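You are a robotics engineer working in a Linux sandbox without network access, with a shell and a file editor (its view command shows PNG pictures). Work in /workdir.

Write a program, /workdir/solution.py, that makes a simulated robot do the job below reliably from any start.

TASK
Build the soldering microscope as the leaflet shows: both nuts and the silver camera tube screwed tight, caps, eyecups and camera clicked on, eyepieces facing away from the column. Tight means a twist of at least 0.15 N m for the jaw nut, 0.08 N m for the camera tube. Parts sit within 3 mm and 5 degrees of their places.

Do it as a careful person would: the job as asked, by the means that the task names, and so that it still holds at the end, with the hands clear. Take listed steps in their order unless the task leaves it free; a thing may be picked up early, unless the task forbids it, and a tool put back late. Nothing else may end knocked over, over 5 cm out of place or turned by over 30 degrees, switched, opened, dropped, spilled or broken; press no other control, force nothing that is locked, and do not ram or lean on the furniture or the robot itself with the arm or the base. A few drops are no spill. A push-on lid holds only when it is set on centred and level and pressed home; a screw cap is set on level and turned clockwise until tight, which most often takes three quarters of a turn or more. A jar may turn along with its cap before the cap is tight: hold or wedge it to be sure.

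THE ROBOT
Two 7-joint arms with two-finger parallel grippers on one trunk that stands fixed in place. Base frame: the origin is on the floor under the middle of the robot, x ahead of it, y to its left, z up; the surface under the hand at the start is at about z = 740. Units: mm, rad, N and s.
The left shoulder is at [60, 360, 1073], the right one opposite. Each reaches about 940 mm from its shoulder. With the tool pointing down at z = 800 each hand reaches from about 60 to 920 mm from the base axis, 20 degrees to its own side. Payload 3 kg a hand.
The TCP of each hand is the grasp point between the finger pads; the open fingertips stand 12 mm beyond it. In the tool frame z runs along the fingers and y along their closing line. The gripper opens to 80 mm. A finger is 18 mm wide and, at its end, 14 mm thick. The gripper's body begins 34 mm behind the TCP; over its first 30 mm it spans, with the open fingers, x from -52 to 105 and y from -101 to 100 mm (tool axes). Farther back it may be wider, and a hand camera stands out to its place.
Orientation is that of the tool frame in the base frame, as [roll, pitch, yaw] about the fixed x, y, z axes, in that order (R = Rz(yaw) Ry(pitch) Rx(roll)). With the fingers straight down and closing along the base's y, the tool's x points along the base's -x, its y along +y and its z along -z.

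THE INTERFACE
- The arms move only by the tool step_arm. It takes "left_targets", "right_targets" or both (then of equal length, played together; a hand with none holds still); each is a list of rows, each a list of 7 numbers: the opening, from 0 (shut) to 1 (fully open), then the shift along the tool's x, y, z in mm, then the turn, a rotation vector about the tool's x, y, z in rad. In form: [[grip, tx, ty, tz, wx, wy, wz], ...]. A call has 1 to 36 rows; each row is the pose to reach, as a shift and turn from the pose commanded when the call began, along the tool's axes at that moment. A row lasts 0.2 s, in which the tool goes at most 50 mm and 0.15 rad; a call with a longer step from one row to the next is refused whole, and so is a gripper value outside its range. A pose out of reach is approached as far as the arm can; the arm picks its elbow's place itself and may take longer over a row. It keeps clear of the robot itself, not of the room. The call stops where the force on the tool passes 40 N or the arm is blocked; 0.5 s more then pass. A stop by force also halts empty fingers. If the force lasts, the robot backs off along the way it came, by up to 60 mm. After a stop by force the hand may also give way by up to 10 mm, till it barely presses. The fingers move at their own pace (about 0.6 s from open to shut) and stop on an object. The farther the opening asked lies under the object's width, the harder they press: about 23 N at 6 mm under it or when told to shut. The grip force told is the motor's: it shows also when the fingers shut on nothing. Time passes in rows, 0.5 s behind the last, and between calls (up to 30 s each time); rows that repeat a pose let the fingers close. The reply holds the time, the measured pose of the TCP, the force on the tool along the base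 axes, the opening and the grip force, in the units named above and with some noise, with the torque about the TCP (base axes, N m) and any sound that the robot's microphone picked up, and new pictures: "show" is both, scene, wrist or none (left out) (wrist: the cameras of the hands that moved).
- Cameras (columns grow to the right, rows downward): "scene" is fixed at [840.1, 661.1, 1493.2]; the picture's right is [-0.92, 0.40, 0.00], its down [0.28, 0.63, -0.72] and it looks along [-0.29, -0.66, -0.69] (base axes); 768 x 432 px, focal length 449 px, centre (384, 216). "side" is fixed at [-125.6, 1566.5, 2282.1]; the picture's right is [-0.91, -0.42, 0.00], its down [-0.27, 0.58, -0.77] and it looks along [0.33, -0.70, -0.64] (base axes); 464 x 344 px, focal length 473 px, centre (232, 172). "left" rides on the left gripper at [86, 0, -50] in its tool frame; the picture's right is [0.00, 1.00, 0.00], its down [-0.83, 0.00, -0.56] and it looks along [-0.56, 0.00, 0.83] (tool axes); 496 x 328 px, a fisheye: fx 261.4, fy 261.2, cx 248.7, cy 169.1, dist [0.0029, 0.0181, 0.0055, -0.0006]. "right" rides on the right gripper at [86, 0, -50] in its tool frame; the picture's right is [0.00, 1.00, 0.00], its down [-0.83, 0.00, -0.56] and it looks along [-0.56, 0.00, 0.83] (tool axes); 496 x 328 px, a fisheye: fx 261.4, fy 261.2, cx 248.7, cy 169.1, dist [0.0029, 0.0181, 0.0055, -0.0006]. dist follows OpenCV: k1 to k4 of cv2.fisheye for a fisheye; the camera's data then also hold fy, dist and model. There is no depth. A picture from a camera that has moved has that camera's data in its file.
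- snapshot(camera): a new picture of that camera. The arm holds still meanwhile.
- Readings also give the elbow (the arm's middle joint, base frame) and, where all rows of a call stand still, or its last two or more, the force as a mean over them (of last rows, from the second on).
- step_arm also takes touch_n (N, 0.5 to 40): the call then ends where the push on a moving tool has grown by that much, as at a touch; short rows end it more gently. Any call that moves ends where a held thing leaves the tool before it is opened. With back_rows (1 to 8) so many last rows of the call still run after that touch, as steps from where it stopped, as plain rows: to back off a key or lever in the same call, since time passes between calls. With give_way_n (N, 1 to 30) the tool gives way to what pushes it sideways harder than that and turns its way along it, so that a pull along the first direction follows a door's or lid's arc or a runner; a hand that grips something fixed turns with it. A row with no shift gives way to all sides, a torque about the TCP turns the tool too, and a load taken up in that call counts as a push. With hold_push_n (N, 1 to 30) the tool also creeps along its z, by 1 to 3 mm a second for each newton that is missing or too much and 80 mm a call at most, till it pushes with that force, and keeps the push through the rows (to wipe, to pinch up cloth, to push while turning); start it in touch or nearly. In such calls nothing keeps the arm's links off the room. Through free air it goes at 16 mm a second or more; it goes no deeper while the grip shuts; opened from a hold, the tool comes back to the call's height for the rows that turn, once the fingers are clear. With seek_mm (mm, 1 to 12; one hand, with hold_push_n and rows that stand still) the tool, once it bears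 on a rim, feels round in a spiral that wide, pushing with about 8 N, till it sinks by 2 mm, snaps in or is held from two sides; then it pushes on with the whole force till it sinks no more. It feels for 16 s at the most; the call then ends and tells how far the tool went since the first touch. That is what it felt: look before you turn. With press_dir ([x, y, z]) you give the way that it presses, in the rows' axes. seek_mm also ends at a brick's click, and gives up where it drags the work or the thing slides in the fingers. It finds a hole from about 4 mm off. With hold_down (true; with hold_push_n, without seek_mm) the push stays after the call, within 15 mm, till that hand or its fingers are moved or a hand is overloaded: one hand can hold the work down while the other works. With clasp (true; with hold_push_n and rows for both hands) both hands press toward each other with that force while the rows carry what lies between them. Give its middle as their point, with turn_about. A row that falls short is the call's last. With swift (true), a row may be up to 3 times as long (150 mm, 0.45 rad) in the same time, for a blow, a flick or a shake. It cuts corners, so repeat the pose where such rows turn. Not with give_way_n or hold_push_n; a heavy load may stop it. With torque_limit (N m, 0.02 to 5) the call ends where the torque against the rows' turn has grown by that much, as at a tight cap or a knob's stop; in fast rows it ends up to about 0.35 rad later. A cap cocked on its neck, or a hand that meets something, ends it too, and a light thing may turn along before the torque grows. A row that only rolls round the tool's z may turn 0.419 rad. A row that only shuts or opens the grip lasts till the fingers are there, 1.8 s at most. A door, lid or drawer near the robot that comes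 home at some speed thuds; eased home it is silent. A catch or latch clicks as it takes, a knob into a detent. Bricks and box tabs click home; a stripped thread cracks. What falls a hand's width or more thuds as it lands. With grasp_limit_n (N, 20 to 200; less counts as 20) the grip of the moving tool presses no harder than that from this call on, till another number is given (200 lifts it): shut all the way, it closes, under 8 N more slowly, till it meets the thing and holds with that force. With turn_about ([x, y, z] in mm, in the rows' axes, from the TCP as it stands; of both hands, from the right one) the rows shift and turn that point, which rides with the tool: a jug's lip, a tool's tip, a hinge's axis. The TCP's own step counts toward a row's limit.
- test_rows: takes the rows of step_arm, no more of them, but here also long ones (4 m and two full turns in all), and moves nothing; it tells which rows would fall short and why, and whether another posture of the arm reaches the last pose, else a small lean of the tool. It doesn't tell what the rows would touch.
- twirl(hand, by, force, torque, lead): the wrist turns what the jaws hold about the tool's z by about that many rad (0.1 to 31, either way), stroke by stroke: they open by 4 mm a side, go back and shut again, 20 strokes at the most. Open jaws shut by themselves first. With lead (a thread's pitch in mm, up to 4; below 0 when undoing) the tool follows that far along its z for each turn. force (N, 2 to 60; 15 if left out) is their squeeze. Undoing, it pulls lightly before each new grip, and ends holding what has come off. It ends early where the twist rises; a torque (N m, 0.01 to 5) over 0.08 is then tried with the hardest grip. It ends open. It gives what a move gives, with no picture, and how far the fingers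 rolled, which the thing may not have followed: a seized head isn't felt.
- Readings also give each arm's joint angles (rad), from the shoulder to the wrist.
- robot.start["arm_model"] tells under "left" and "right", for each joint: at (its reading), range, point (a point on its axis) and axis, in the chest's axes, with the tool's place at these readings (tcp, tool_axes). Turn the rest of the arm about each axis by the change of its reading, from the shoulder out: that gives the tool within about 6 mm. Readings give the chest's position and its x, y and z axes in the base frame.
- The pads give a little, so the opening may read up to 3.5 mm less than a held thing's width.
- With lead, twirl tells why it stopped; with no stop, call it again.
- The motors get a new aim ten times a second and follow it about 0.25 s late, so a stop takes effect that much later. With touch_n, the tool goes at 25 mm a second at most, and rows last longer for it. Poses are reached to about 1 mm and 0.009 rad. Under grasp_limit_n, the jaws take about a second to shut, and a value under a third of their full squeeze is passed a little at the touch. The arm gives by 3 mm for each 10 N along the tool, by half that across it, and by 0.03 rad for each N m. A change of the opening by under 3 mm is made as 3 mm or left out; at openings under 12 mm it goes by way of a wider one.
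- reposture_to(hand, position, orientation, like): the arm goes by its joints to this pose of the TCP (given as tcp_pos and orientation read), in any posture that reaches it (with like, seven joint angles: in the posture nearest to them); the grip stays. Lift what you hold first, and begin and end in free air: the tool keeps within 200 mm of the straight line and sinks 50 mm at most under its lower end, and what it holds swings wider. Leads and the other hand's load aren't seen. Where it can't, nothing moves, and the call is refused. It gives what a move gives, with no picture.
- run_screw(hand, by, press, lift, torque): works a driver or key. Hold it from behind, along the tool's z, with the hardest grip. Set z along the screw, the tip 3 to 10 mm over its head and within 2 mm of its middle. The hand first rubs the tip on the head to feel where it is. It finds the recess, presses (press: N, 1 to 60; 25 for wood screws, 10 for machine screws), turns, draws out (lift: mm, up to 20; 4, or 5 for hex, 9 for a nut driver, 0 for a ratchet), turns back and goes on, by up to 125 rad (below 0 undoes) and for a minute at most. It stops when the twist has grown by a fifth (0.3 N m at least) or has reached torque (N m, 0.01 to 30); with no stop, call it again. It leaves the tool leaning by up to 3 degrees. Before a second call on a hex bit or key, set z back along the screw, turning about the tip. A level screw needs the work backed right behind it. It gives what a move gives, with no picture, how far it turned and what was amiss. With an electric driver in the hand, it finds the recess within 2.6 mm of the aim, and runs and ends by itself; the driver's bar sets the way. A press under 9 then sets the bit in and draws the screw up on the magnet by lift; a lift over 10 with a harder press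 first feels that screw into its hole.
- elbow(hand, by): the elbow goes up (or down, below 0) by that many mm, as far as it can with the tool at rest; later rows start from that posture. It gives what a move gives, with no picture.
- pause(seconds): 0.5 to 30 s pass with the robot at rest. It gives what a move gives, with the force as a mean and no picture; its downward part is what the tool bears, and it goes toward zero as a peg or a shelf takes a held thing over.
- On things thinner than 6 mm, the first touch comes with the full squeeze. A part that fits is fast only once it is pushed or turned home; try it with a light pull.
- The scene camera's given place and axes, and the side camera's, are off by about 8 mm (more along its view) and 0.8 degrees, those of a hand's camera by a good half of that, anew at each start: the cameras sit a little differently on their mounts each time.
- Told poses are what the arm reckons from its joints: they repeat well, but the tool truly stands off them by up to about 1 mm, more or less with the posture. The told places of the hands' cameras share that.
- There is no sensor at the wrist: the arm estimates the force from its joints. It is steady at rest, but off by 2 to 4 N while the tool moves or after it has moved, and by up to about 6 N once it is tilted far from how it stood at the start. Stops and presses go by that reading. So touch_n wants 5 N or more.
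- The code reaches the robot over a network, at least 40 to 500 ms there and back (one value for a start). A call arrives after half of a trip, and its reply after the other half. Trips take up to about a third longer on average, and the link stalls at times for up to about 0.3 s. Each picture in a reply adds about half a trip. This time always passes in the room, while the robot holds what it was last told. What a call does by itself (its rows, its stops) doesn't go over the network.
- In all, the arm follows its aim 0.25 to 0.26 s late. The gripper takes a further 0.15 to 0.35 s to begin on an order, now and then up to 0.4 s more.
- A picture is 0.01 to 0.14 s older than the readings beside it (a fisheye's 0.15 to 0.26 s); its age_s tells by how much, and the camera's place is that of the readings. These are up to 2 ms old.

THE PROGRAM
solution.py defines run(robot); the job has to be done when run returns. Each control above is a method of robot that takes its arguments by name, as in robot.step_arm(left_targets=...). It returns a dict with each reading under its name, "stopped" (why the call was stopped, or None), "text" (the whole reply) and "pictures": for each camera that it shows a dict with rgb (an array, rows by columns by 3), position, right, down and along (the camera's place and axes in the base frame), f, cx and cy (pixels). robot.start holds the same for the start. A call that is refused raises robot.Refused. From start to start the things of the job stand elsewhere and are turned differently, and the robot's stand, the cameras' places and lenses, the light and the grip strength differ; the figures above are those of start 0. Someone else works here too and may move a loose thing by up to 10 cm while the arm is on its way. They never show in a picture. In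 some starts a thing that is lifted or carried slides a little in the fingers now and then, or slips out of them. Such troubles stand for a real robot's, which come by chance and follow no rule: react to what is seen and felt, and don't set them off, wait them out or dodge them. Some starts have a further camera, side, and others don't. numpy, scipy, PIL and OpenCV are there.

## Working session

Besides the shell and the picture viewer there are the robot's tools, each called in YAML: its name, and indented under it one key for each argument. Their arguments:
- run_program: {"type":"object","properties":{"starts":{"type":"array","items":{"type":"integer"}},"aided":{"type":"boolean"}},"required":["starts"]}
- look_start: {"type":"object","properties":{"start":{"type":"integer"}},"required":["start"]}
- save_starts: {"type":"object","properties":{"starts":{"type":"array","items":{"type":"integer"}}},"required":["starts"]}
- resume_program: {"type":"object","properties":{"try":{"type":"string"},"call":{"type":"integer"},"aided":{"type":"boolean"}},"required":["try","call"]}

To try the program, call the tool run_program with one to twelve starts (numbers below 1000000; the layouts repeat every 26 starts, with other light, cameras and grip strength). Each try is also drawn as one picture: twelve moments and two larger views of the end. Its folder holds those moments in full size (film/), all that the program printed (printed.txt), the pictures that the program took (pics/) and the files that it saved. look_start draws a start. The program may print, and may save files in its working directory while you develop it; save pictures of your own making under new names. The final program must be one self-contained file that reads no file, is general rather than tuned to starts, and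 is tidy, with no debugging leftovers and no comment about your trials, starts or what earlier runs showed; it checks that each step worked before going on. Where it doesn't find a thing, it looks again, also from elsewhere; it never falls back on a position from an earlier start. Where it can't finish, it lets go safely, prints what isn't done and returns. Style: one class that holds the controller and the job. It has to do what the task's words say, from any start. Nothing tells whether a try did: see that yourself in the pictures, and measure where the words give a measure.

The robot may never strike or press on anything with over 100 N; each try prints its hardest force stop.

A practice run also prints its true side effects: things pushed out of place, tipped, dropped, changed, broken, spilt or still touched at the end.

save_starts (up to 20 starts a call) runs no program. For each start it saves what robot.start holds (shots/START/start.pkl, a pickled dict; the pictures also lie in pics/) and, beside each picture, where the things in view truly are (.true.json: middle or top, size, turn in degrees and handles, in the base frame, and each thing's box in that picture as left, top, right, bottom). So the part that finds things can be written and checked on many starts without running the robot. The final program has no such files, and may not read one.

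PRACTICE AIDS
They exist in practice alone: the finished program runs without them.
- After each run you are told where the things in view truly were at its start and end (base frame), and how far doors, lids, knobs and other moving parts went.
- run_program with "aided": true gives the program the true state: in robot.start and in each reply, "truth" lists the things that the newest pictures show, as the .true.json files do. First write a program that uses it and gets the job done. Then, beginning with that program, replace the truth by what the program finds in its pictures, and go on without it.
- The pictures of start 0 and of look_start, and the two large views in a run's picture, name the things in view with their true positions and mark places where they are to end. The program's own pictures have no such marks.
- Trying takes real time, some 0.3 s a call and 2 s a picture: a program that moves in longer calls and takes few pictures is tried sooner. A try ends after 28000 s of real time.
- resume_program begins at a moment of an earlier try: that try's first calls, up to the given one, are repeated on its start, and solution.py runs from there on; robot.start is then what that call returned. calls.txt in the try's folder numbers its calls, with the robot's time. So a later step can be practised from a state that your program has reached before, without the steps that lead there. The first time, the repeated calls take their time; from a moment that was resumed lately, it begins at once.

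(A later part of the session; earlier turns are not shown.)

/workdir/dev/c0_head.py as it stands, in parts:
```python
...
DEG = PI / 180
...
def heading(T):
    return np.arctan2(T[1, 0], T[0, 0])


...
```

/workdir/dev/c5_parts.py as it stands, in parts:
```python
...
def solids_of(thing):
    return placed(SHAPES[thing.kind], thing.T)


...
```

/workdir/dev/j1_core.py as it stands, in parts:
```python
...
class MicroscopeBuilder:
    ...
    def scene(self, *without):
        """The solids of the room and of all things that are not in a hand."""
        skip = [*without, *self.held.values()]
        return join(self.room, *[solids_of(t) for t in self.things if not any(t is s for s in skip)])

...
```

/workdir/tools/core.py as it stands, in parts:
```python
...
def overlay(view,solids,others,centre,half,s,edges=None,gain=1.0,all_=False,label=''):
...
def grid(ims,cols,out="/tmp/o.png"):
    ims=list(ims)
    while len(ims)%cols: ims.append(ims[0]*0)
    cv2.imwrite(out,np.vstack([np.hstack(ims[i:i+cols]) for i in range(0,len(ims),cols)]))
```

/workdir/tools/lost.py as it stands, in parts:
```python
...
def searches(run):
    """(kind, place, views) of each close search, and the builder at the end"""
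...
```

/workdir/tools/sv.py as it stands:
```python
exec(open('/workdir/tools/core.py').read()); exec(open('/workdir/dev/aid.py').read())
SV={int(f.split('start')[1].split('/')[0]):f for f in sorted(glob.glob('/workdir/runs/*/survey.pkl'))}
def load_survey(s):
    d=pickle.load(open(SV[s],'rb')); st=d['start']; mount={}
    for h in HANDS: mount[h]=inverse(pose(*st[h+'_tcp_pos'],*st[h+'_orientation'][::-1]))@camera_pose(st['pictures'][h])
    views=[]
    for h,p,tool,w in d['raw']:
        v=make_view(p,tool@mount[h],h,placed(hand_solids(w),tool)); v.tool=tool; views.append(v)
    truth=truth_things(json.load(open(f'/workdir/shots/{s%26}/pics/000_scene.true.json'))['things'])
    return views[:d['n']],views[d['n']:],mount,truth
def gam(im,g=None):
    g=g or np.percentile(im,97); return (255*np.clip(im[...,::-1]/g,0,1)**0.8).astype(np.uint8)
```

```bash
cd /workdir; cat dev/c0_head.py dev/c5_parts.py
```

```text
"""Builds the soldering microscope with two arms, guided by the hand cameras."""

from contextlib import suppress
from itertools import product
from types import SimpleNamespace

import cv2
import numpy as np
from scipy import ndimage
from scipy.sparse import csgraph
from scipy.spatial.transform import Rotation
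from scipy.stats import qmc

PI = np.pi
DEG = PI / 180
TABLE_Z = 740.0
HANDS = ("left", "right")


def other_hand(hand):
    return HANDS[hand == "left"]


# ---------------------------------------------------------------- poses

def pose(x=0.0, y=0.0, z=0.0, yaw=0.0, pitch=0.0, roll=0.0):
    """A 4 x 4 pose with R = Rz(yaw) Ry(pitch) Rx(roll)."""
    cy, sy, cp, sp = np.cos(yaw), np.sin(yaw), np.cos(pitch), np.sin(pitch)
    cr, sr = np.cos(roll), np.sin(roll)
    return np.array([[cy * cp, cy * sp * sr - sy * cr, cy * sp * cr + sy * sr, x],
                     [sy * cp, sy * sp * sr + cy * cr, sy * sp * cr - cy * sr, y],
                     [-sp, cp * sr, cp * cr, z],
                     [0.0, 0.0, 0.0, 1.0]])


def inverse(T):
    out = np.eye(4)
    out[:3, :3] = T[:3, :3].T
    out[:3, 3] = -T[:3, :3].T @ T[:3, 3]
    return out


def rigid(T):
    """The nearest pose with square unit axes."""
    u, _, vt = np.linalg.svd(T[:3, :3])
    out = np.array(T, float)
    out[:3, :3] = u @ vt
    return out


def frame(axes, origin):
    return rigid(np.vstack([np.c_[np.transpose(axes), origin], [0, 0, 0, 1]]))


def apply(T, points):
    return np.asarray(points, float) @ T[:3, :3].T + T[:3, 3]


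def from_twist(twist):
    """The pose for a shift and a rotation vector."""
    T = np.eye(4)
    T[:3, :3] = Rotation.from_rotvec(twist[3:]).as_matrix()
    T[:3, 3] = twist[:3]
    return T


def to_twist(T):
    return np.r_[T[:3, 3], Rotation.from_matrix(T[:3, :3]).as_rotvec()]


def shifted(T, shift):
    """The pose moved along the base axes."""
    out = T.copy()
    out[:3, 3] += shift
    return out


def unit(v):
    v = np.asarray(v, float)
    return v / (np.linalg.norm(v, axis=-1, keepdims=True) + 1e-12)


def dot(a, b):
    return (a * b).sum(-1)


def wrap(angle, period=2 * PI):
    return (angle + period / 2) % period - period / 2


def heading(T):
    return np.arctan2(T[1, 0], T[0, 0])


def angle_between(a, b):
    return np.arccos(np.clip(dot(unit(a), unit(b)), -1, 1))


TOOL_DOWN = pose(pitch=PI)



# ---------------------------------------------------------------- the kit

SIDES = (-1, 1)
EYE_TUBES = [pose(-47.5, 31 * side, 116, pitch=-35 * DEG) for side in SIDES]
FOOT, TOP, FLANK = (0, 0, -1), (0, 0, 1), (1, 0, 0)

SHAPES = {
    "base": join(
        solid("cream", (240, 170), 0, 17), solid("cream", (230, 160), 17, 20, drawn=False),
        solid("cream", (44.2, 44.2), 20, 70, pose(85), (21.3, 21.3)),
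        *[solid("metal", 2.8, 20, 27.7, pose(-25, 68 * side)) for side in SIDES]),
    "holder": join(
        solid("blue", (153.7, 51.7), 0, 11.9), solid("blue", (63.5, 22), 11.9, 17.8),
        *[join(solid("blue", (28, 34.7), 11.9, 19.8, pose(45.75 * side)),
               solid("blue", (38.6, 3.6), 11.9, 21.5, pose(40.45 * side, 19.15)),
               solid("blue", (38.6, 3.6), 11.9, 21.5, pose(40.45 * side, -19.15)),
               solid("metal", 3.0, 19.8, 35.5, pose(47 * side)),
               solid("black", 3.2, 11.9, 12, pose(68 * side))) for side in SIDES]),
    "board": join(solid("green", (61.8, 33.9), 0, 1.7), solid("metal", (24, 34), 1.7, 4.1)),
    "tray": join(
        solid("cyan", (61.4, 59.6), 0, 3),
        *[solid("cyan", (5.3, 53.3), 3, 11.9, pose(19 * side)) for side in SIDES]),
    "jaw": join(
        solid("metal", (23.7, 33.9), 0, 10, pose(-0.2)),
        solid("metal", (10.8, 33.9), -4.1, 0, pose(15.85, 0, 6.6, pitch=39 * DEG)),
        solid("metal", (8.4, 33.9), 0, 3.2, pose(15.85)), solid("black", 3.3, -0.1, 10.1)),
    "nut": join(solid("black", 7.0, 0, 4, bore=3.1, drawn=False), solid("black", 11.8, 4, 14, bore=3.1)),
    "column": solid("metal", (20, 20), 0, 200),
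    "block": solid("foam", (64, 64), 0, 35, bore=(24.5, 24.5)),
    "sleeve": solid("black", 18.1, 0, 70, bore=14.4),
    "arm": join(
        solid("cream", (40.2, 40.2), 0, 58, bore=(22, 22)),
        solid("cream", (35.5, 35.7), 0.5, 43.5, pose(-37.85)),
        solid("cream", (25, 31.8), 0, 14.6, pose(-68.1)),
        solid("cream", 35.1, 0, 15.9, pose(-110), 27.1),
        *[solid("black", 13.6, 22, 36, pose(-39, 0, 28, roll=side * PI / 2)) for side in SIDES]),
    "cap": join(
        solid("black", (27.6, 27.6), 0, 12, bore=(20.2, 20.2)), solid("black", (27.6, 27.6), 12, 16),
        solid("shadow", (20.2, 20.2), 11.9, 12, drawn=False)),
    "ring": join(solid("white", 26.1, 0, 26.2, bore=21.2), solid("white", 29.7, 26.2, 36.5, bore=21.2)),
    "lens": join(
        solid("black", 20.1, 0, 18.2), solid("black", 25.8, 18.2, 29, bore=16.15),
        solid("red", 25.85, 21.3, 24.4, bore=25.0), solid("glass", 16.8, -0.1, 0, drawn=False)),
    "head": join(
        solid("black", 15.5, 0, 22, drawn=False), solid("cream", 27.8, 22, 66.5),
        solid("black", 28.65, 36.4, 52.3), solid("cream", (64, 49.8), 64.4, 96.1, pose(5.1)),
        solid("metal", 8.9, 96.1, 96.5, pose(19.1)), solid("metal", 5.5, 96.5, 103, pose(19.1), drawn=False),
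        *[join(solid("black", 14.8, -21.8, 0, tube, 12.3), solid("cream", 17.05, -49, -21.8, tube))
          for tube in EYE_TUBES]),
    "stand": solid("foam", 42.0, 0, 24, bore=18.0),
    "tube": join(
        solid("metal", 13.4, 0, 34.1), solid("black", 9.25, -0.2, 0),
        solid("black", 8.8, 34.1, 34.3), solid("black", 4.3, 40.7, 40.9),
        *[solid("black", 8.45 - 0.68 * k, 34.3 + k, 35.3 + k, drawn=False) for k in range(6)]),
    "camera": join(
        solid("black", 16, 0, 8.2, bore=9.3, drawn=False), solid("red", 21.85, 8.2, 35.3),
        solid("black", 15.9, 37.3, 37.5)),
    "eyepiece": join(
        solid("metal", 11.2, 0, 19.2), solid("black", 14.55, 19.2, 40),
        solid("black", 11.85, 40, 46.8), solid("glass", 8.8, 46.8, 47)),
    "cup": join(
        solid("black", 15.9, 0, 10, bore=12.6), solid("black", 17.9, 10, 13.9, bore=12.6),
        solid("black", 17.9, 13.9, 16.7, bore=17.8)),
    "leaflet": join(solid("white", (2, 420), 0, 297, pose(1, pitch=29 * DEG)),
                    solid("unknown", (300, 400), 0, 12, pose(160), drawn=False)),
}


def part(count, turns, rest=np.eye(4), rack=None, alike=1):
    """How many there are, in how many turns it is the same (0 if round), how it lies ready on the
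    bench and on what, and in how many turns it might be mistaken for itself."""
    return SimpleNamespace(count=count, turns=turns, rest=rest, rack=rack, alike=alike)


KIT = {
    "base": part(1, 1, alike=2), "leaflet": part(1, 1, alike=2), "holder": part(1, 2),
    "arm": part(1, 1), "head": part(1, 1, pose(z=4), "stand"), "column": part(1, 4, pose(z=5), "block"),
    "board": part(1, 2, pose(z=12), "tray", 4), "ring": part(1, 0), "lens": part(1, 0),
    "camera": part(1, 0), "sleeve": part(1, 0), "eyepiece": part(2, 0), "cup": part(2, 0),
    "cap": part(1, 4), "nut": part(2, 0), "jaw": part(2, 1, alike=4),
    "tube": part(1, 0, pose(-17, 0, 13.4, pitch=PI / 2), alike=2),
}


def ready_shape(kind):
    """A part as it lies ready on the bench, with its rack."""
    entry = KIT[kind]
    return join(placed(SHAPES[kind], entry.rest), *([SHAPES[entry.rack]] if entry.rack else []))


def lie(kind, down=None):
    """A part on the bench: ready, or fallen so that this direction of its own points down."""
    entry = KIT[kind]
    if down is None:
        return SimpleNamespace(shape=ready_shape(kind), rest=entry.rest, rack=entry.rack, down=None,
                               turns=entry.turns or int(entry.alike > 1), alike=entry.alike)
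    rest = pose(pitch=angle_between(down, FOOT)) @ pose(yaw=-np.arctan2(down[1], down[0]))
    points = apply(rest, surface_points(SHAPES[kind], 4))
    rest = shifted(rest, -np.r_[(points.min(0) + points.max(0))[:2] / 2, points[:, 2].min()])
    shape = placed(SHAPES[kind], rest)
    shape["drawn"] = True
    turns, alike = (entry.turns, entry.alike) if down in (FOOT, TOP) else (1, 2)
    return SimpleNamespace(shape=shape, rest=rest, rack=None, down=down, turns=turns, alike=alike)


def solids_of(thing):
    return placed(SHAPES[thing.kind], thing.T)


def symmetries(kind):
    count = KIT[kind].turns or 24
    return [pose(yaw=2 * PI * k / count) for k in range(count)]


def grips(width, z, floor, x=0.0, yaw=0.0, tilts=(0, 15, -15, 30, -30, 45, 60), cost=0.0):
    """Ways to hold a part of that width at (x, z), the fingertips staying above a floor.

    The tool leans about its closing line by each tilt; above 0 that raises the camera.
    """
    found = []
    for tilt in np.array(tilts) * DEG:
        height = max(z, floor + 12 * np.cos(tilt) + 9.3 * abs(np.sin(tilt)))
        T = pose(x, 0, height, yaw) @ TOOL_DOWN @ pose(pitch=tilt)
        found.append(SimpleNamespace(T=T, width=width, tilt=tilt, cost=cost, skew=0.0))
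    return found


def both_ways(*place, yaw=0.0, **options):
    return grips(*place, yaw=yaw, **options) + grips(*place, yaw=yaw + PI, **options)


def or_askew(square):
    """A light part may also be taken askew: the pads then turn it square."""
    return square + [SimpleNamespace(**vars(grip) | {"cost": 2.0, "skew": skew})
                     for grip in square for skew in (-0.2, 0.2)]


def end_to_end(length):
    """Ways to hold a round part that lies on its side by its two ends."""
    return [SimpleNamespace(T=pose(4.5, 0, length / 2, pitch=-PI / 2) @ pose(yaw=side * PI / 2),
                            width=length, tilt=0.0, cost=1.5, skew=0.0) for side in SIDES]


GRIPS = {
    "holder": (both_ways(51.7, 0, 1.5, 22) + both_ways(41.9, 0, 13, 31, cost=0.3)
               + both_ways(51.7, 0, 1.5, 46, cost=0.6)),
    "board": grips(33.9, 0, -4.2),
    "jaw": or_askew(both_ways(33.9, 0, 2.8)),
    "nut": grips(23.6, 0, 1.8),
    "column": grips(20, 183, 0),
    "sleeve": grips(36.2, 58, 0, tilts=(0, 30, 45, 70, 80, 90)),
    "arm": both_ways(40.2, 53, 0) + both_ways(31.8, 0, 1.5, -66, cost=0.5),
    "cap": or_askew(grips(27.6, 0, 1.8)),
    "ring": grips(59.1, 0, 27.3),
    "lens": grips(51.7, 0, 19.8),
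    "head": both_ways(54, 85, 0, 8),
    "tube": (grips(26.8, 27, 0, tilts=(0, 15, -15, 30, -30))
             + grips(26.8, 21, 0, 3.5, tilts=(45, 60, 75, 90, 105, 120))
             + grips(26.8, 21, 0, -3.5, tilts=(-45, -60, -75, -90)) + end_to_end(40.9)
             + grips(26.8, 24, 0, 11, tilts=(60,), cost=2.0) + grips(26.8, 11, 0, 11, tilts=(120,), cost=2.0)),
    "camera": grips(43.7, 27, 0),
    "eyepiece": grips(29.1, 34, 0),
    "cup": grips(35.9, 0, 3.0) + grips(35.9, 20, 0, tilts=(52,)),
}



def all_round(width, z, x=0.0, yaws=(0.0,)):
    """Ways to hold a part at (x, z) from every side, with the pads' middle or nearer their tips."""
    return [SimpleNamespace(T=pose(x, 0, z, yaw) @ TOOL_DOWN @ pose(pitch=tilt) @ pose(z=-back),
                            width=width, tilt=tilt, cost=back / 6, skew=0.0)
            for yaw, tilt, back in product(yaws, np.arange(-165, 181, 15) * DEG, (0, 5, 9))]


CROSSWISE = (-PI / 2, PI / 2)

# The directions that may point down once a part has fallen, and further ways to hold it then.
FALLS = {
    "holder": ([], []),
    "board": ([FOOT, TOP], grips(33.9, 0, 0.8, cost=1.0) + all_round(61.8, 0.3, yaws=CROSSWISE)),
    "jaw": ([(-1, 0, 0), (0, 1, 0), (0, -1, 0), TOP],
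            all_round(33.9, 5, yaws=(0, PI)) + all_round(31.9, 5, 4.1, CROSSWISE)
            + both_ways(31.9, 0, 0.5, 4.1, yaw=PI / 2, tilts=(45, 60), cost=0.5)),
    "nut": ([FLANK, TOP], all_round(23.6, 9)),
    "column": ([FLANK, FOOT], all_round(20, 115) + all_round(20, 50)[::3] + all_round(20, 170)[::3]),
    "sleeve": ([FLANK], all_round(36.2, 42) + all_round(36.2, 12) + all_round(36.2, 60)),
    "arm": ([(-0.31, 0, 0.95), (0.1, 0.84, -0.53), (0.1, -0.84, -0.53)], all_round(31.8, 7, -66, (0, PI))),
    "cap": ([FLANK, TOP], all_round(27.6, 9)),
    "ring": ([(0.99, 0, -0.14), TOP], all_round(59.1, 32) + all_round(52.2, 15)),
    "lens": ([(0.95, 0, -0.3), TOP], all_round(51.7, 23)),
    "head": ([(-0.94, 0, -0.35), (0.34, 0.92, -0.19), (0.34, -0.92, -0.19), (0.98, 0, -0.21), FOOT],
             all_round(54, 80, 8, (0, PI)) + all_round(57, 46, yaws=np.arange(12) * PI / 6)),
    "tube": ([FOOT], []),
    "camera": ([FLANK, (0.73, 0, -0.68), TOP], all_round(43.7, 23)),
    "eyepiece": ([FLANK, TOP], all_round(29.1, 31) + all_round(22.4, 3)),
    "cup": ([(0.98, 0, -0.2), TOP], all_round(35.9, 11)),
}


SQUAT = ("jaw", "nut", "cap", "ring", "lens", "camera", "cup")


def grips_for(thing):
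    return GRIPS[thing.kind] + (FALLS[thing.kind][1] if thing.down else [])


def grasp_poses(thing, skew=0.0):
    """The poses of a part that are all the same to a grip. A round part on its side is taken level."""
    T = thing.T @ pose(yaw=skew)
    if not KIT[thing.kind].turns and abs(T[2, 2]) < 0.9:
        T = T @ pose(yaw=np.arctan2(T[2, 1], T[2, 0]))
    return [T @ turn for turn in symmetries(thing.kind)]


def landings(thing, T):
    """The poses in which a part may be let go so that it settles at a pose. A squat one that has
    fallen on its side need not be turned back all the way."""
    if thing.kind not in SQUAT or thing.down in (None, FOOT):
        return [T]
    points = surface_points(SHAPES[thing.kind], 8)
    tipped = [T @ from_twist(np.r_[0, 0, 0, lean * unit(np.cross(thing.down, FOOT))]) for lean in (0, -0.3, 0.3)]
    return [shifted(each, UP * (apply(T, points)[:, 2].min() - apply(each, points)[:, 2].min())) for each in tipped]


def step(name, support, seat, lead, thread=0.0, torque=0.0, click=False):
    """A part goes to a seat on its support along its own z. It meets the support lead mm before
    the seat. Over the last mm of thread it is screwed, till it takes that torque."""
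    return SimpleNamespace(name=name, kind=name.split()[-1], support=support, seat=seat, lead=lead,
                           thread=thread, torque=torque, click=click)


STEPS = [
    step("holder", "base", pose(-25, 0, 20, PI / 2), 8),
    step("board", "holder", pose(z=17.8), 4),
    step("first jaw", "holder", pose(-47, 0, 19.8), 15.7),
    step("second jaw", "holder", pose(47, 0, 19.8, PI), 15.7),
    step("first nut", "holder", pose(-47, 0, 29.8), 5.7, thread=5.7, torque=0.15),
    step("second nut", "holder", pose(47, 0, 29.8), 5.7, thread=5.7, torque=0.15),
    step("column", "base", pose(85, 0, 20), 50),
    step("sleeve", "column", pose(z=50), 150),
    step("arm", "column", pose(z=120), 80),
    step("cap", "column", pose(z=188), 12, click=True),
    step("ring", "arm", pose(-110, 0, -10.3), 26.2),
    step("lens", "ring", pose(z=18.8), 18.2),
    step("head", "lens", pose(z=7), 22),
    step("tube", "head", pose(19.1, 0, 96.1), 7, thread=3.0, torque=0.08),
    step("camera", "tube", pose(z=34.1), 7, click=True),
    step("first eyepiece", "head", EYE_TUBES[0] @ pose(z=-19.2), 19.2),
    step("second eyepiece", "head", EYE_TUBES[1] @ pose(z=-19.2), 19.2),
    step("first cup", "first eyepiece", pose(z=40), 6.8, click=True),
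    step("second cup", "second eyepiece", pose(z=40), 6.8, click=True),
]


def microscope(base):
    """The solids of the base at this pose and of each step's part on it."""
    poses = {"base": base}
    for entry in STEPS:
        poses[entry.name] = poses[entry.support] @ entry.seat
    return [placed(SHAPES[name.split()[-1]], T) for name, T in poses.items()]


# ---------------------------------------------------------------- the room

FULLY_OPEN = 80.0
PLATE_TOP = 20
UP = np.array([0.0, 0.0, 1.0])
BENCH = solid("bench", (3000, 3000), TABLE_Z - 100, TABLE_Z, drawn=False)


def keep_out(x0, x1, y0, y1, height):
    return solid("unknown", (x1 - x0, y1 - y0), 0, height, pose((x0 + x1) / 2, (y0 + y1) / 2), drawn=False)


def layer(height):
    """The space over the bench up to a height."""
    return placed(keep_out(200, 1700, -1500, 1500, height), pose(z=TABLE_Z))


UNSEEN_ROOM = join(BENCH, layer(245), placed(keep_out(-1500, 1500, -640, -540, 1300), pose(z=TABLE_Z)))

# The walls and the other work on the bench, from the bench's near right corner.
SURROUNDINGS = join(keep_out(-1000, 2000, -110, -5, 1300), keep_out(705, 800, -100, 2000, 1300),
                    keep_out(330, 700, 1085, 2000, 400))
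```

```bash
cd /workdir; ls runs/040_start127 runs/040_start127/film; tail -n 30 runs/040_start127/brief.txt | cut -c1-220; cat tools/mock.py; cat tools/lost.py
```

```text
runs/040_start127:
brief.txt
calls.txt
ck_arm.pkl
ck_board.pkl
ck_camera.pkl
ck_cap.pkl
ck_column.pkl
ck_end.pkl
ck_first_cup.pkl
ck_first_eyepiece.pkl
ck_first_jaw.pkl
ck_first_nut.pkl
ck_head.pkl
ck_holder.pkl
ck_lens.pkl
ck_rest.pkl
ck_ring.pkl
ck_second_eyepiece.pkl
ck_second_jaw.pkl
ck_second_nut.pkl
ck_sleeve.pkl
ck_survey.pkl
ck_tube.pkl
film
film.png
pics
printed.txt
rec.pkl
solution.py
trace.txt
truth.pkl

runs/040_start127/film:
00_0s.png
01_52s.png
02_161s.png
03_253s.png
04_391s.png
05_606s.png
06_967s.png
07_1191s.png
08_1471s.png
09_1812s.png
10_2234s.png
11_2637s.png
#63 TROUBLE the holder is not in the fingers; #65 SEARCH ['holder'] [529. 459.]; #113 ASIDE sleeve [553. 380.]; #114 heard: thud | stopped (left ha; #114 TROUBLE the left arm was stopped: stopped (left hand): the held th
exec(open('/workdir/tools/sv.py').read())
exec(compile(''.join(open(f).read() for f in sorted(glob.glob('/workdir/dev/j[0-9]_*.py'))),'jobs','exec'))
MicroscopeBuilder.note=lambda *a:None
def mock(s):
    f=f'/tmp/mock{s}.pkl'
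    if s not in SV:
        return from_ck(sorted(f for k in (s,s+26,s+52,s+78) for f in glob.glob(f'/workdir/runs/*_start{k}/ck_holder.pkl')+glob.glob(f'/workdir/runs/*_start{k}/ck_make_room.pkl'))[-1])
    d=pickle.load(open(SV[s],'rb')); b=MicroscopeBuilder(SimpleNamespace(start=d['start'],Refused=KeyError))
    if os.path.exists(f):
        b.things,b.built,b.room,b.bounds,b.mount,b.hints=pickle.load(open(f,'rb'))
    else:
        V,C,m,tr=load_survey(s); b.overview=lambda stray=0:list(V)
        def lf(h,*a):
            k=[i for i,v in enumerate(C) if v.hand==h]
            if not k: return []
            v=C.pop(k[0]); v.T=v.tool@b.mount[h]; return [v]
        b.look_from=lf
        t0=time.time(); b.survey(); print('survey',s,round(time.time()-t0),{k:np.round(b.hints[k])[:,:2].tolist() if b.hints[k] else [] for k in KIT if b.missing(k)})
        for t in b.things:
            ts=[u for u in tr if u.kind==t.kind]
            if ts:
                u=min(ts,key=lambda u:np.linalg.norm(u.T[:3,3]-t.T[:3,3])); e=np.linalg.norm(u.T[:2,3]-t.T[:2,3]); n=KIT[t.kind].turns if t.kind in KIT else 0
                a=wrap(heading(t.T)-heading(u.T),2*PI/n)/DEG if n else 0
                if e>2.5 or abs(a)>3: print('   off',t.kind,round(e,1),round(a))
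        for u in tr:
            if u.kind in KIT and b.missing(u.kind) and all(np.linalg.norm(u.T[:2,3]-t.T[:2,3])>15 for t in b.things): b.add(u.kind,u.T)
        if b.missing('tube'):
            it=max(b.candidates('tube',V,b.bounds,{}),key=lambda i:i.support-1*(s==4 and i.T[0,3]<845)); b.add('tube',it.T@KIT['tube'].rest)
        pickle.dump((b.things,b.built,b.room,b.bounds,b.mount,b.hints),open(f,'wb'))
    for h in HANDS: park_mock(b,h)
    return b
def from_ck(path,parked=True):
    b=MicroscopeBuilder.__new__(MicroscopeBuilder); d,_=pickle.load(open(path,'rb')); vars(b).update(d); b.now=d.get('now',{}); b.chance=np.random.default_rng(0); b.lost=d.get('lost',set())
    for t in b.things: t.down=getattr(t,'down',None); t.found_at=getattr(t,'found_at',t.T[:3,3])
    if parked:
        for h in HANDS: park_mock(b,h)
    return b
def park_mock(b,h):
    T=parking_pose(b.arms[h]); b.now[h+'_joint angles']=b.arms[h].at; b.now[h+'_joint angles']=b.posture(h,T,BENCH)[1]; b.now[h+'_grip_width']=50
    b.now[h+'_tcp_pos']=T[:3,3]; b.now[h+'_orientation']=Rotation.from_matrix(T[:3,:3]).as_euler('xyz')
exec(open('/workdir/tools/mock.py').read())
from PIL import Image
import re
def searches(run):
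    """(kind, place, views) of each close search, and the builder at the end"""
    d=f'/workdir/runs/{run}'; b=from_ck(d+'/ck_end.pkl',False); R=pickle.load(open(d+'/rec.pkl','rb')); m0={}
    shows=[int(l.split()[0][1:]) for l in open(d+'/trace.txt') if l.startswith('  #') and "['show']" in l]
    files=sorted((f for f in glob.glob(d+'/pics/*.png') if f[-8:-4] in('left','ight') and '/000_' not in f),key=lambda f:int(f.split('/')[-1].split('_')[0])); F=dict(zip(shows,files)); assert len(shows)==len(files),(len(shows),len(files))
    def pic(n,h):
        f=F[n]; assert h in f; p=json.load(open(f[:-3]+'json')); p['rgb']=np.array(Image.open(f).convert('RGB')); return p
    for r in R:
        for v in r['views']:
            if r['who']=='pick' and v['hand'] not in m0: m0[v['hand']]=inverse(v['tool'])@camera_pose(pic(v['n'],v['hand']))
    out=[]; cur=None
    for l in open(d+'/trace.txt'):
        if l.startswith('* SEARCH'): cur=(np.array([float(x) for x in re.findall(r'-?\d+\.',l)]+[740]),[])
        elif l.startswith('  cand') and cur: out.append((l.split()[1],*cur)); cur=None
        elif cur and "['show']" in l: cur[1].append((int(l.split()[0][1:]),'left' if l.split()[2]=='l' else 'right',float(l.split(' w=')[1].split()[0])))
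    def views(L):
        V=[]
        for n,h,w in L:
            p=pic(n,h); tool=camera_pose(p)@inverse(m0[h]); v=make_view(p,tool@b.mount[h],h,placed(hand_solids(w),tool)); v.tool=tool; V.append(v)
        return V
    return b,out,views
```

View /workdir/runs/040_start127/film.png

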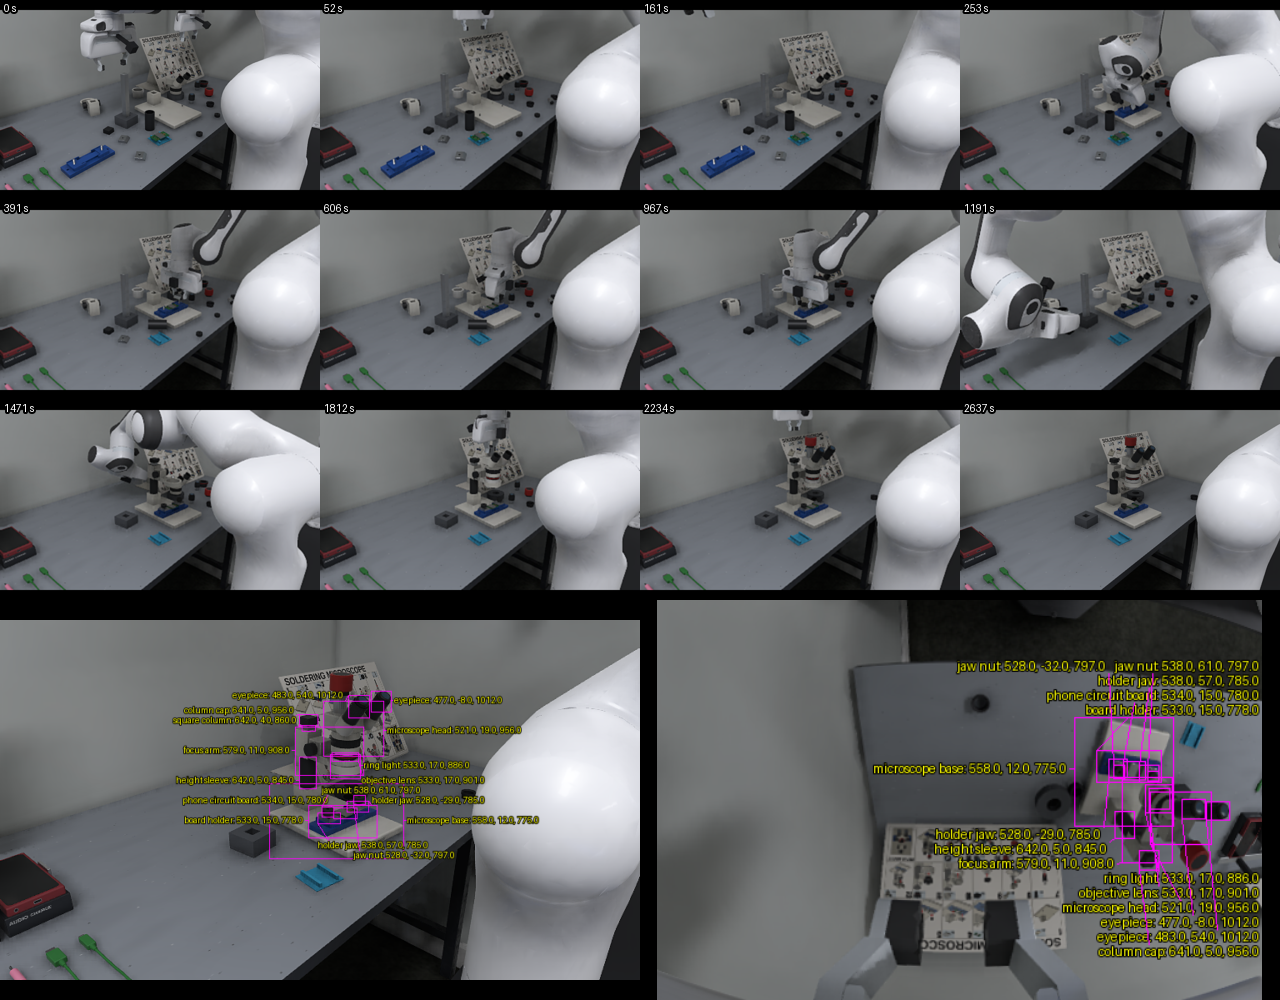

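```bash
cd /workdir; grep -n -E "TROUBLE|SEARCH|cand|FOUND|heard|STEP|ASIDE|Stopped" runs/040_start127/trace.txt | tail -n 75 | cut -c1-200; ls runs/040_start127/pics | tail -n 50 | tr '\n' ' '
```

```text
36:  cand column 622,191,-0:0.49/506 738,-527,0:0.16/261 447,196,-0:0.11/532 621,-374,-0:0.09/402 873,179,-0:0.08/426
37:  cand head 639,-155,-1:0.48/813 789,-35,0:0.09/821 872,186,-0:0.08/840 630,183,-0:0.06/900 459,194,-0:0.06/943
38:  cand arm 789,223,-1:0.68/752 1001,182,-1:0.26/775 528,494,-0:0.10/956 603,-282,-0:0.08/886 638,-499,-0:0.07/887
39:  cand holder 528,428,-0:0.59/788 682,-343,-1:0.13/864 839,176,0:0.10/768 619,-357,-0:0.09/839 627,117,-0:0.08/706
40:  cand board 450,192,-0:0.65/591 535,480,-0:0.21/375 528,376,-0:0.21/516 885,181,-0:0.15/420 621,263,0:0.15/528
41:  cand leaflet 706,-342,-0:0.52/342 891,491,-0:0.27/65 441,-74,0:0.09/268 556,301,-0:0.09/178 639,510,-0:0.07/116
59:  cand sleeve 525,161,0:0.80/408
60:  cand eyepiece 539,-145,-0:0.75/350 612,-313,-0:0.67/178 525,-284,-0:0.28/174 620,-388,0:0.24/186 805,183,-0:0.23/154
61:  cand ring 785,-38,0:0.65/347 615,-389,0:0.14/370 519,-285,0:0.10/329
62:  cand camera 525,-284,0:0.63/252 616,-386,0:0.23/265 784,-37,0:0.20/289 414,-334,-0:0.15/268 612,-312,0:0.12/251
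63:  cand lens 618,-388,-1:0.62/284 525,-288,-0:0.18/281 794,-38,1:0.17/300 549,-151,0:0.14/481 617,-323,-0:0.14/264
64:  cand cup 457,-178,-0:0.73/422 410,-332,-1:0.72/445 617,-391,0:0.33/412 620,278,-1:0.22/419 612,-316,0:0.20/435
65:  cand cap 621,280,-0:0.55/142 410,-332,0:0.30/136 457,-179,0:0.25/176 430,302,-0:0.25/128 611,-314,0:0.24/171
66:  cand nut 379,-98,-0:0.70/160 356,81,-0:0.66/160 404,-328,0:0.21/130 615,-314,0:0.18/131 631,-393,0:0.17/124
67:  cand jaw 430,312,-0:0.70/182 541,281,-0:0.67/206 839,177,-0:0.21/53 492,177,0:0.21/233 530,330,-0:0.19/179
68:  cand tube 396,-265,0:0.55/117 533,275,-0:0.27/138 428,307,-0:0.23/121 838,183,0:0.21/54 493,175,-0:0.16/134
86:* TROUBLE the holder is not in the fingers
89:* SEARCH ['holder'] [529. 459.]
101:  cand holder 528,437,0:0.58/898 526,556,-0:0.01/768 460,550,-0:0.00/738
167:* ASIDE sleeve [553. 380.]
168:  #114 repos l [] p=[ 531.1  160.1 1051.6] F=[-0.7  1.   1.4] Tz=0.21 w=22.6 g=0.0 t=284.0 heard: thud | stopped (left hand): the held thing left the tool; the commanded pose is now the measured o
169:* TROUBLE the left arm was stopped: stopped (left hand): the held thing left the tool; the commanded pose is now the measured one
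171:* SEARCH ['sleeve'] [531. 160.]
180:  cand sleeve 503,142,-0d(1,0,0):0.69/295 492,167,0:0.01/340 458,178,20:0.00/419 534,117,-0:0.00/293 594,255,-0:0.00/215
843:* ASIDE sleeve [553. 350.]
858:* SEARCH ['sleeve'] [553. 350.]
868:  cand sleeve 554,349,0:0.72/375 560,330,-2d(1,0,0):0.13/317 580,284,1d(1,0,0):0.00/280 601,292,19d(1,0,0):0.00/304 568,222,0d(1,0,0):0.00/243
1051:  #722 step_ l ['hold_push_n', 'press_dir'] p=[644.6   3.  962.1] F=[ 1.3  1.3 11.3] Tz=0.08 w=27.4 g=45.3 t=1440.2 heard: snap
1053:* inserted True [-1.15  0.58  0.61  0.07  0.24 -0.22] ['heard: snap']
1446:  #951 step_ r ['hold_push_n', 'press_dir'] p=[ 547.7   18.2 1051.1] F=[-3.5 -1.6 16.6] Tz=-0.06 w=42.9 g=45.2 t=1934.8 heard: snap
1448:* inserted True [ 0.59 -0.35  0.49  0.04 -0.42 -0.  ] ['heard: snap']
1582:  #1022 repos r [] p=[ 456.2  -74.3 1081.7] F=[-1.2  0.1  1.3] Tz=-0.1 w=21.5 g=0.1 t=2078.6 heard: thud | stopped (right hand): the held thing left the tool; the commanded pose is now the measur
1583:* TROUBLE the right arm was stopped: stopped (right hand): the held thing left the tool; the commanded pose is now the measured one
1585:* SEARCH ['cup'] [458. -77.]
1597:  cand cup 608,-104,2d(0,0,1):0.48/193 571,-84,-0d(0.98,0,-0.2):0.04/127 454,-63,1d(0.98,0,-0.2):0.02/286 523,-73,0d(0.98,0,-0.2):0.02/194 510,-78,19d(0.98,0,-0.2):0.01/197
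1598:* SEARCH ['cup'] [ 608. -104.]
1607:  cand cup 608,-107,-0:0.30/235 484,-67,3d(0.98,0,-0.2):0.21/128 510,-77,1d(0.98,0,-0.2):0.05/137 578,-95,-0d(0,0,1):0.02/212 528,-74,0d(0.98,0,-0.2):0.02/183
1608:* SEARCH ['cup'] [ 457. -178.]
1618:  cand cup 608,-104,1d(0,0,1):0.58/140 449,-74,5d(0.98,0,-0.2):0.10/266 564,-87,-0d(0.98,0,-0.2):0.06/118 409,-319,20d(0,0,1):0.02/236 515,-60,21d(0.98,0,-0.2):0.01/137
1654:  cand cup 410,-332,6d(0,0,1):0.65/268 608,-104,-1d(0,0,1):0.39/256 738,488,0d(0.98,0,-0.2):0.00/184 712,488,0d(0.98,0,-0.2):0.00/199 515,49,21d(0.98,0,-0.2):0.00/125
1655:* SEARCH ['cup'] [ 608. -104.]
1663:  cand cup 608,-107,-0:0.28/233 640,-95,-0d(0.98,0,-0.2):0.14/136 481,-75,-1d(0.98,0,-0.2):0.08/132 529,-73,1d(0.98,0,-0.2):0.02/182 555,-88,-1d(0.98,0,-0.2):0.01/144
1698:  cand cup 409,-332,6d(0,0,1):0.59/292 607,-112,6d(0,0,-1):0.32/294 700,-166,-0d(0.98,0,-0.2):0.02/163 487,-53,20:0.00/409 503,20,20d(0.98,0,-0.2):0.00/116
1699:* SEARCH ['cup'] [ 607. -112.]
1708:  cand cup 608,-104,-1d(0,0,1):0.33/207 474,-72,-0d(0.98,0,-0.2):0.06/162 459,-69,-0d(0.98,0,-0.2):0.06/149 575,-85,-1d(0.98,0,-0.2):0.03/145 528,-72,-0d(0.98,0,-0.2):0.02/187
1743:  cand cup 410,-333,5d(0,0,1):0.57/275 602,-112,8d(0,0,-1):0.30/341 640,-96,0:0.08/229 502,18,20d(0.98,0,-0.2):0.00/140 658,-71,20:0.00/362
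1744:* SEARCH ['cup'] [ 602. -112.]
1753:  cand cup 608,-108,0:0.30/231 475,-72,-0d(0.98,0,-0.2):0.07/160 570,-85,-2d(0.98,0,-0.2):0.03/144 524,-73,0d(0.98,0,-0.2):0.02/196 556,-84,-1d(0.98,0,-0.2):0.01/144
1788:  cand cup 409,-331,6d(0,0,1):0.61/260 608,-104,-1d(0,0,1):0.40/200 578,-98,1d(0,0,1):0.02/218 694,-157,-1d(0,0,1):0.01/244 637,-18,20:0.00/104
1789:* TROUBLE no hand can get at the cup
1790:* TROUBLE no hand can get at the cup
1791:* TROUBLE no hand can get at the cup
1792:* TROUBLE no hand can get at the cup
1793:* TROUBLE no hand can get at the cup
878_left.json 878_left.png 879_left.json 879_left.png 884_left.json 884_left.png 888_left.json 888_left.png 889_left.json 889_left.png 891_left.json 891_left.png 894_left.json 894_left.png 901_left.json 901_left.png 902_left.json 902_left.png 903_left.json 903_left.png 907_left.json 907_left.png 908_left.json 908_left.png 909_left.json 909_left.png 966_left.json 966_left.png 967_left.json 967_left.png 968_left.json 968_left.png 972_right.json 972_right.png 973_right.json 973_right.png 974_right.json 974_right.png 985_right.json 985_right.png 986_right.json 986_right.png 987_right.json 987_right.png 992_right.json 992_right.png 993_right.json 993_right.png 998_right.json 998_right.png 
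```

```bash
cd /workdir; export OMP_NUM_THREADS=1 OPENBLAS_NUM_THREADS=1; cat > /tmp/a.py <<'E'
exec(open('/workdir/tools/lost.py').read())
np.set_printoptions(precision=2,suppress=True)
b,S,views=searches('040_start127')
for t in b.things:
    if t.kind in('cup','stand','base','leaflet'): print(t.kind,t.T[:3,3],t.T[:3,2],t.down, heading(t.T)/DEG)
for k,p,L in S: print(k,p,L)
k,p,L=S[-1]
V=views(L)
ims=[]
import inspect
print([n for n in globals() if n in('overlay','grid')])
print(inspect.signature(overlay),inspect.signature(grid))
E
python /tmp/a.py; grep -n "def overlay" -A22 tools/*.py | head -60; grep -n "def grid" -A8 tools/*.py | head -20
```

```text
base [557.36  11.75 740.23] [-0.  0.  1.] None -5.741164271793698
stand [ 639.24 -154.91  739.44] [ 0. -0.  1.] None 2.8031051290683333
leaflet [ 706.39 -341.72  739.88] [ 0.02 -0.    1.  ] None -0.8347213689748628
cup [ 409.88 -331.54  739.36] [ 0. -0.  1.] None 1.8292933915617927e-09
cup [ 608.31 -104.37  756.89] [ 0.01 -0.   -1.  ] (0, 0, 1) -179.99974445351617
holder [529. 459. 740.] [(67, 'left', 52.1), (71, 'left', 52.1), (74, 'left', 52.1), (76, 'left', 52.1)]
sleeve [531. 160. 740.] [(117, 'left', 22.6), (119, 'left', 22.6), (121, 'left', 22.6), (123, 'left', 22.6)]
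sleeve [553. 350. 740.] [(609, 'left', 46.0), (611, 'left', 46.0), (613, 'left', 46.0), (615, 'left', 46.0)]
cup [458. -77. 740.] [(1025, 'right', 21.5), (1028, 'right', 21.5), (1031, 'right', 21.5), (1034, 'right', 21.5)]
cup [ 608. -104.  740.] [(1037, 'right', 21.5), (1040, 'right', 21.5), (1042, 'right', 21.5)]
cup [ 457. -178.  740.] [(1045, 'right', 21.5), (1047, 'right', 21.5), (1049, 'right', 21.5), (1051, 'right', 21.5)]
cup [ 608. -104.  740.] [(1088, 'right', 21.5), (1091, 'right', 21.5), (1093, 'right', 21.5)]
cup [ 607. -112.  740.] [(1129, 'right', 21.5), (1132, 'right', 21.5), (1135, 'right', 21.5)]
cup [ 602. -112.  740.] [(1171, 'right', 21.5), (1174, 'right', 21.5), (1177, 'right', 21.5)]
['overlay', 'grid']
(view, solids, others, centre, half, s, edges=None, gain=1.0, all_=False, label='') (ims, cols, out='/tmp/o.png')
tools/core.py:4:def overlay(view,solids,others,centre,half,s,edges=None,gain=1.0,all_=False,label=''):
tools/core.py-5-    u=project(view,np.array(centre,float))
tools/core.py-6-    M=np.array([[s,0,s*(half-u[0])],[0,s,s*(half-u[1])]])
tools/core.py-7-    o=cv2.warpAffine(view.image[...,::-1],M,(int(2*half*s),)*2,flags=cv2.INTER_CUBIC)
tools/core.py-8-    o=(255*np.clip(o*gain/np.percentile(view.image,97),0,1)**0.8).astype(np.uint8).copy()
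tools/core.py-9-    if solids is not None and len(solids):
tools/core.py-10-        eye=view.T[:3,3]
tools/core.py-11-        if all_:
tools/core.py-12-            P,_,_=edge_points(solids,eye,1.5); k=cast(join(solids,others,view.blockers),eye,unit(P-eye))[0]>np.linalg.norm(P-eye,axis=1)-1; uv=project(view,P[k])
tools/core.py-13-        else: uv=visible_edges(view,solids,others).pixels
tools/core.py-14-        for p in uv: cv2.circle(o,tuple(np.round(((p-u+half)*s)*16).astype(int).tolist()),10,(0,255,0),-1,cv2.LINE_AA,4)
tools/core.py-15-    o=cv2.rotate(o,cv2.ROTATE_180)
tools/core.py-16-    cv2.putText(o,label,(2,14),cv2.FONT_HERSHEY_SIMPLEX,0.5,(0,255,255),1)
tools/core.py-17-    return o
tools/core.py-18-def grid(ims,cols,out="/tmp/o.png"):
tools/core.py-19-    ims=list(ims)
tools/core.py-20-    while len(ims)%cols: ims.append(ims[0]*0)
tools/core.py-21-    cv2.imwrite(out,np.vstack([np.hstack(ims[i:i+cols]) for i in range(0,len(ims),cols)]))
tools/core.py:18:def grid(ims,cols,out="/tmp/o.png"):
tools/core.py-19-    ims=list(ims)
tools/core.py-20-    while len(ims)%cols: ims.append(ims[0]*0)
tools/core.py-21-    cv2.imwrite(out,np.vstack([np.hstack(ims[i:i+cols]) for i in range(0,len(ims),cols)]))
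```

```bash
cd /workdir; export OMP_NUM_THREADS=1 OPENBLAS_NUM_THREADS=1; cat > /tmp/a.py <<'E'
exec(open('/workdir/tools/lost.py').read())
np.set_printoptions(precision=2,suppress=True)
b,S,views=searches('040_start127')
cup=[t for t in b.things if t.kind=='cup'][1]
V=views(S[3][2])+views(S[4][2])+views(S[5][2])[:1]
ims=[overlay(v,None,None,cup.T[:3,3],40,4,gain=1.6) for v in V]+[overlay(v,solids_of(cup),b.scene(cup),cup.T[:3,3],40,4,gain=1.6) for v in V]
grid(ims,4)
E
python /tmp/a.py
```

```text
(no output)
```

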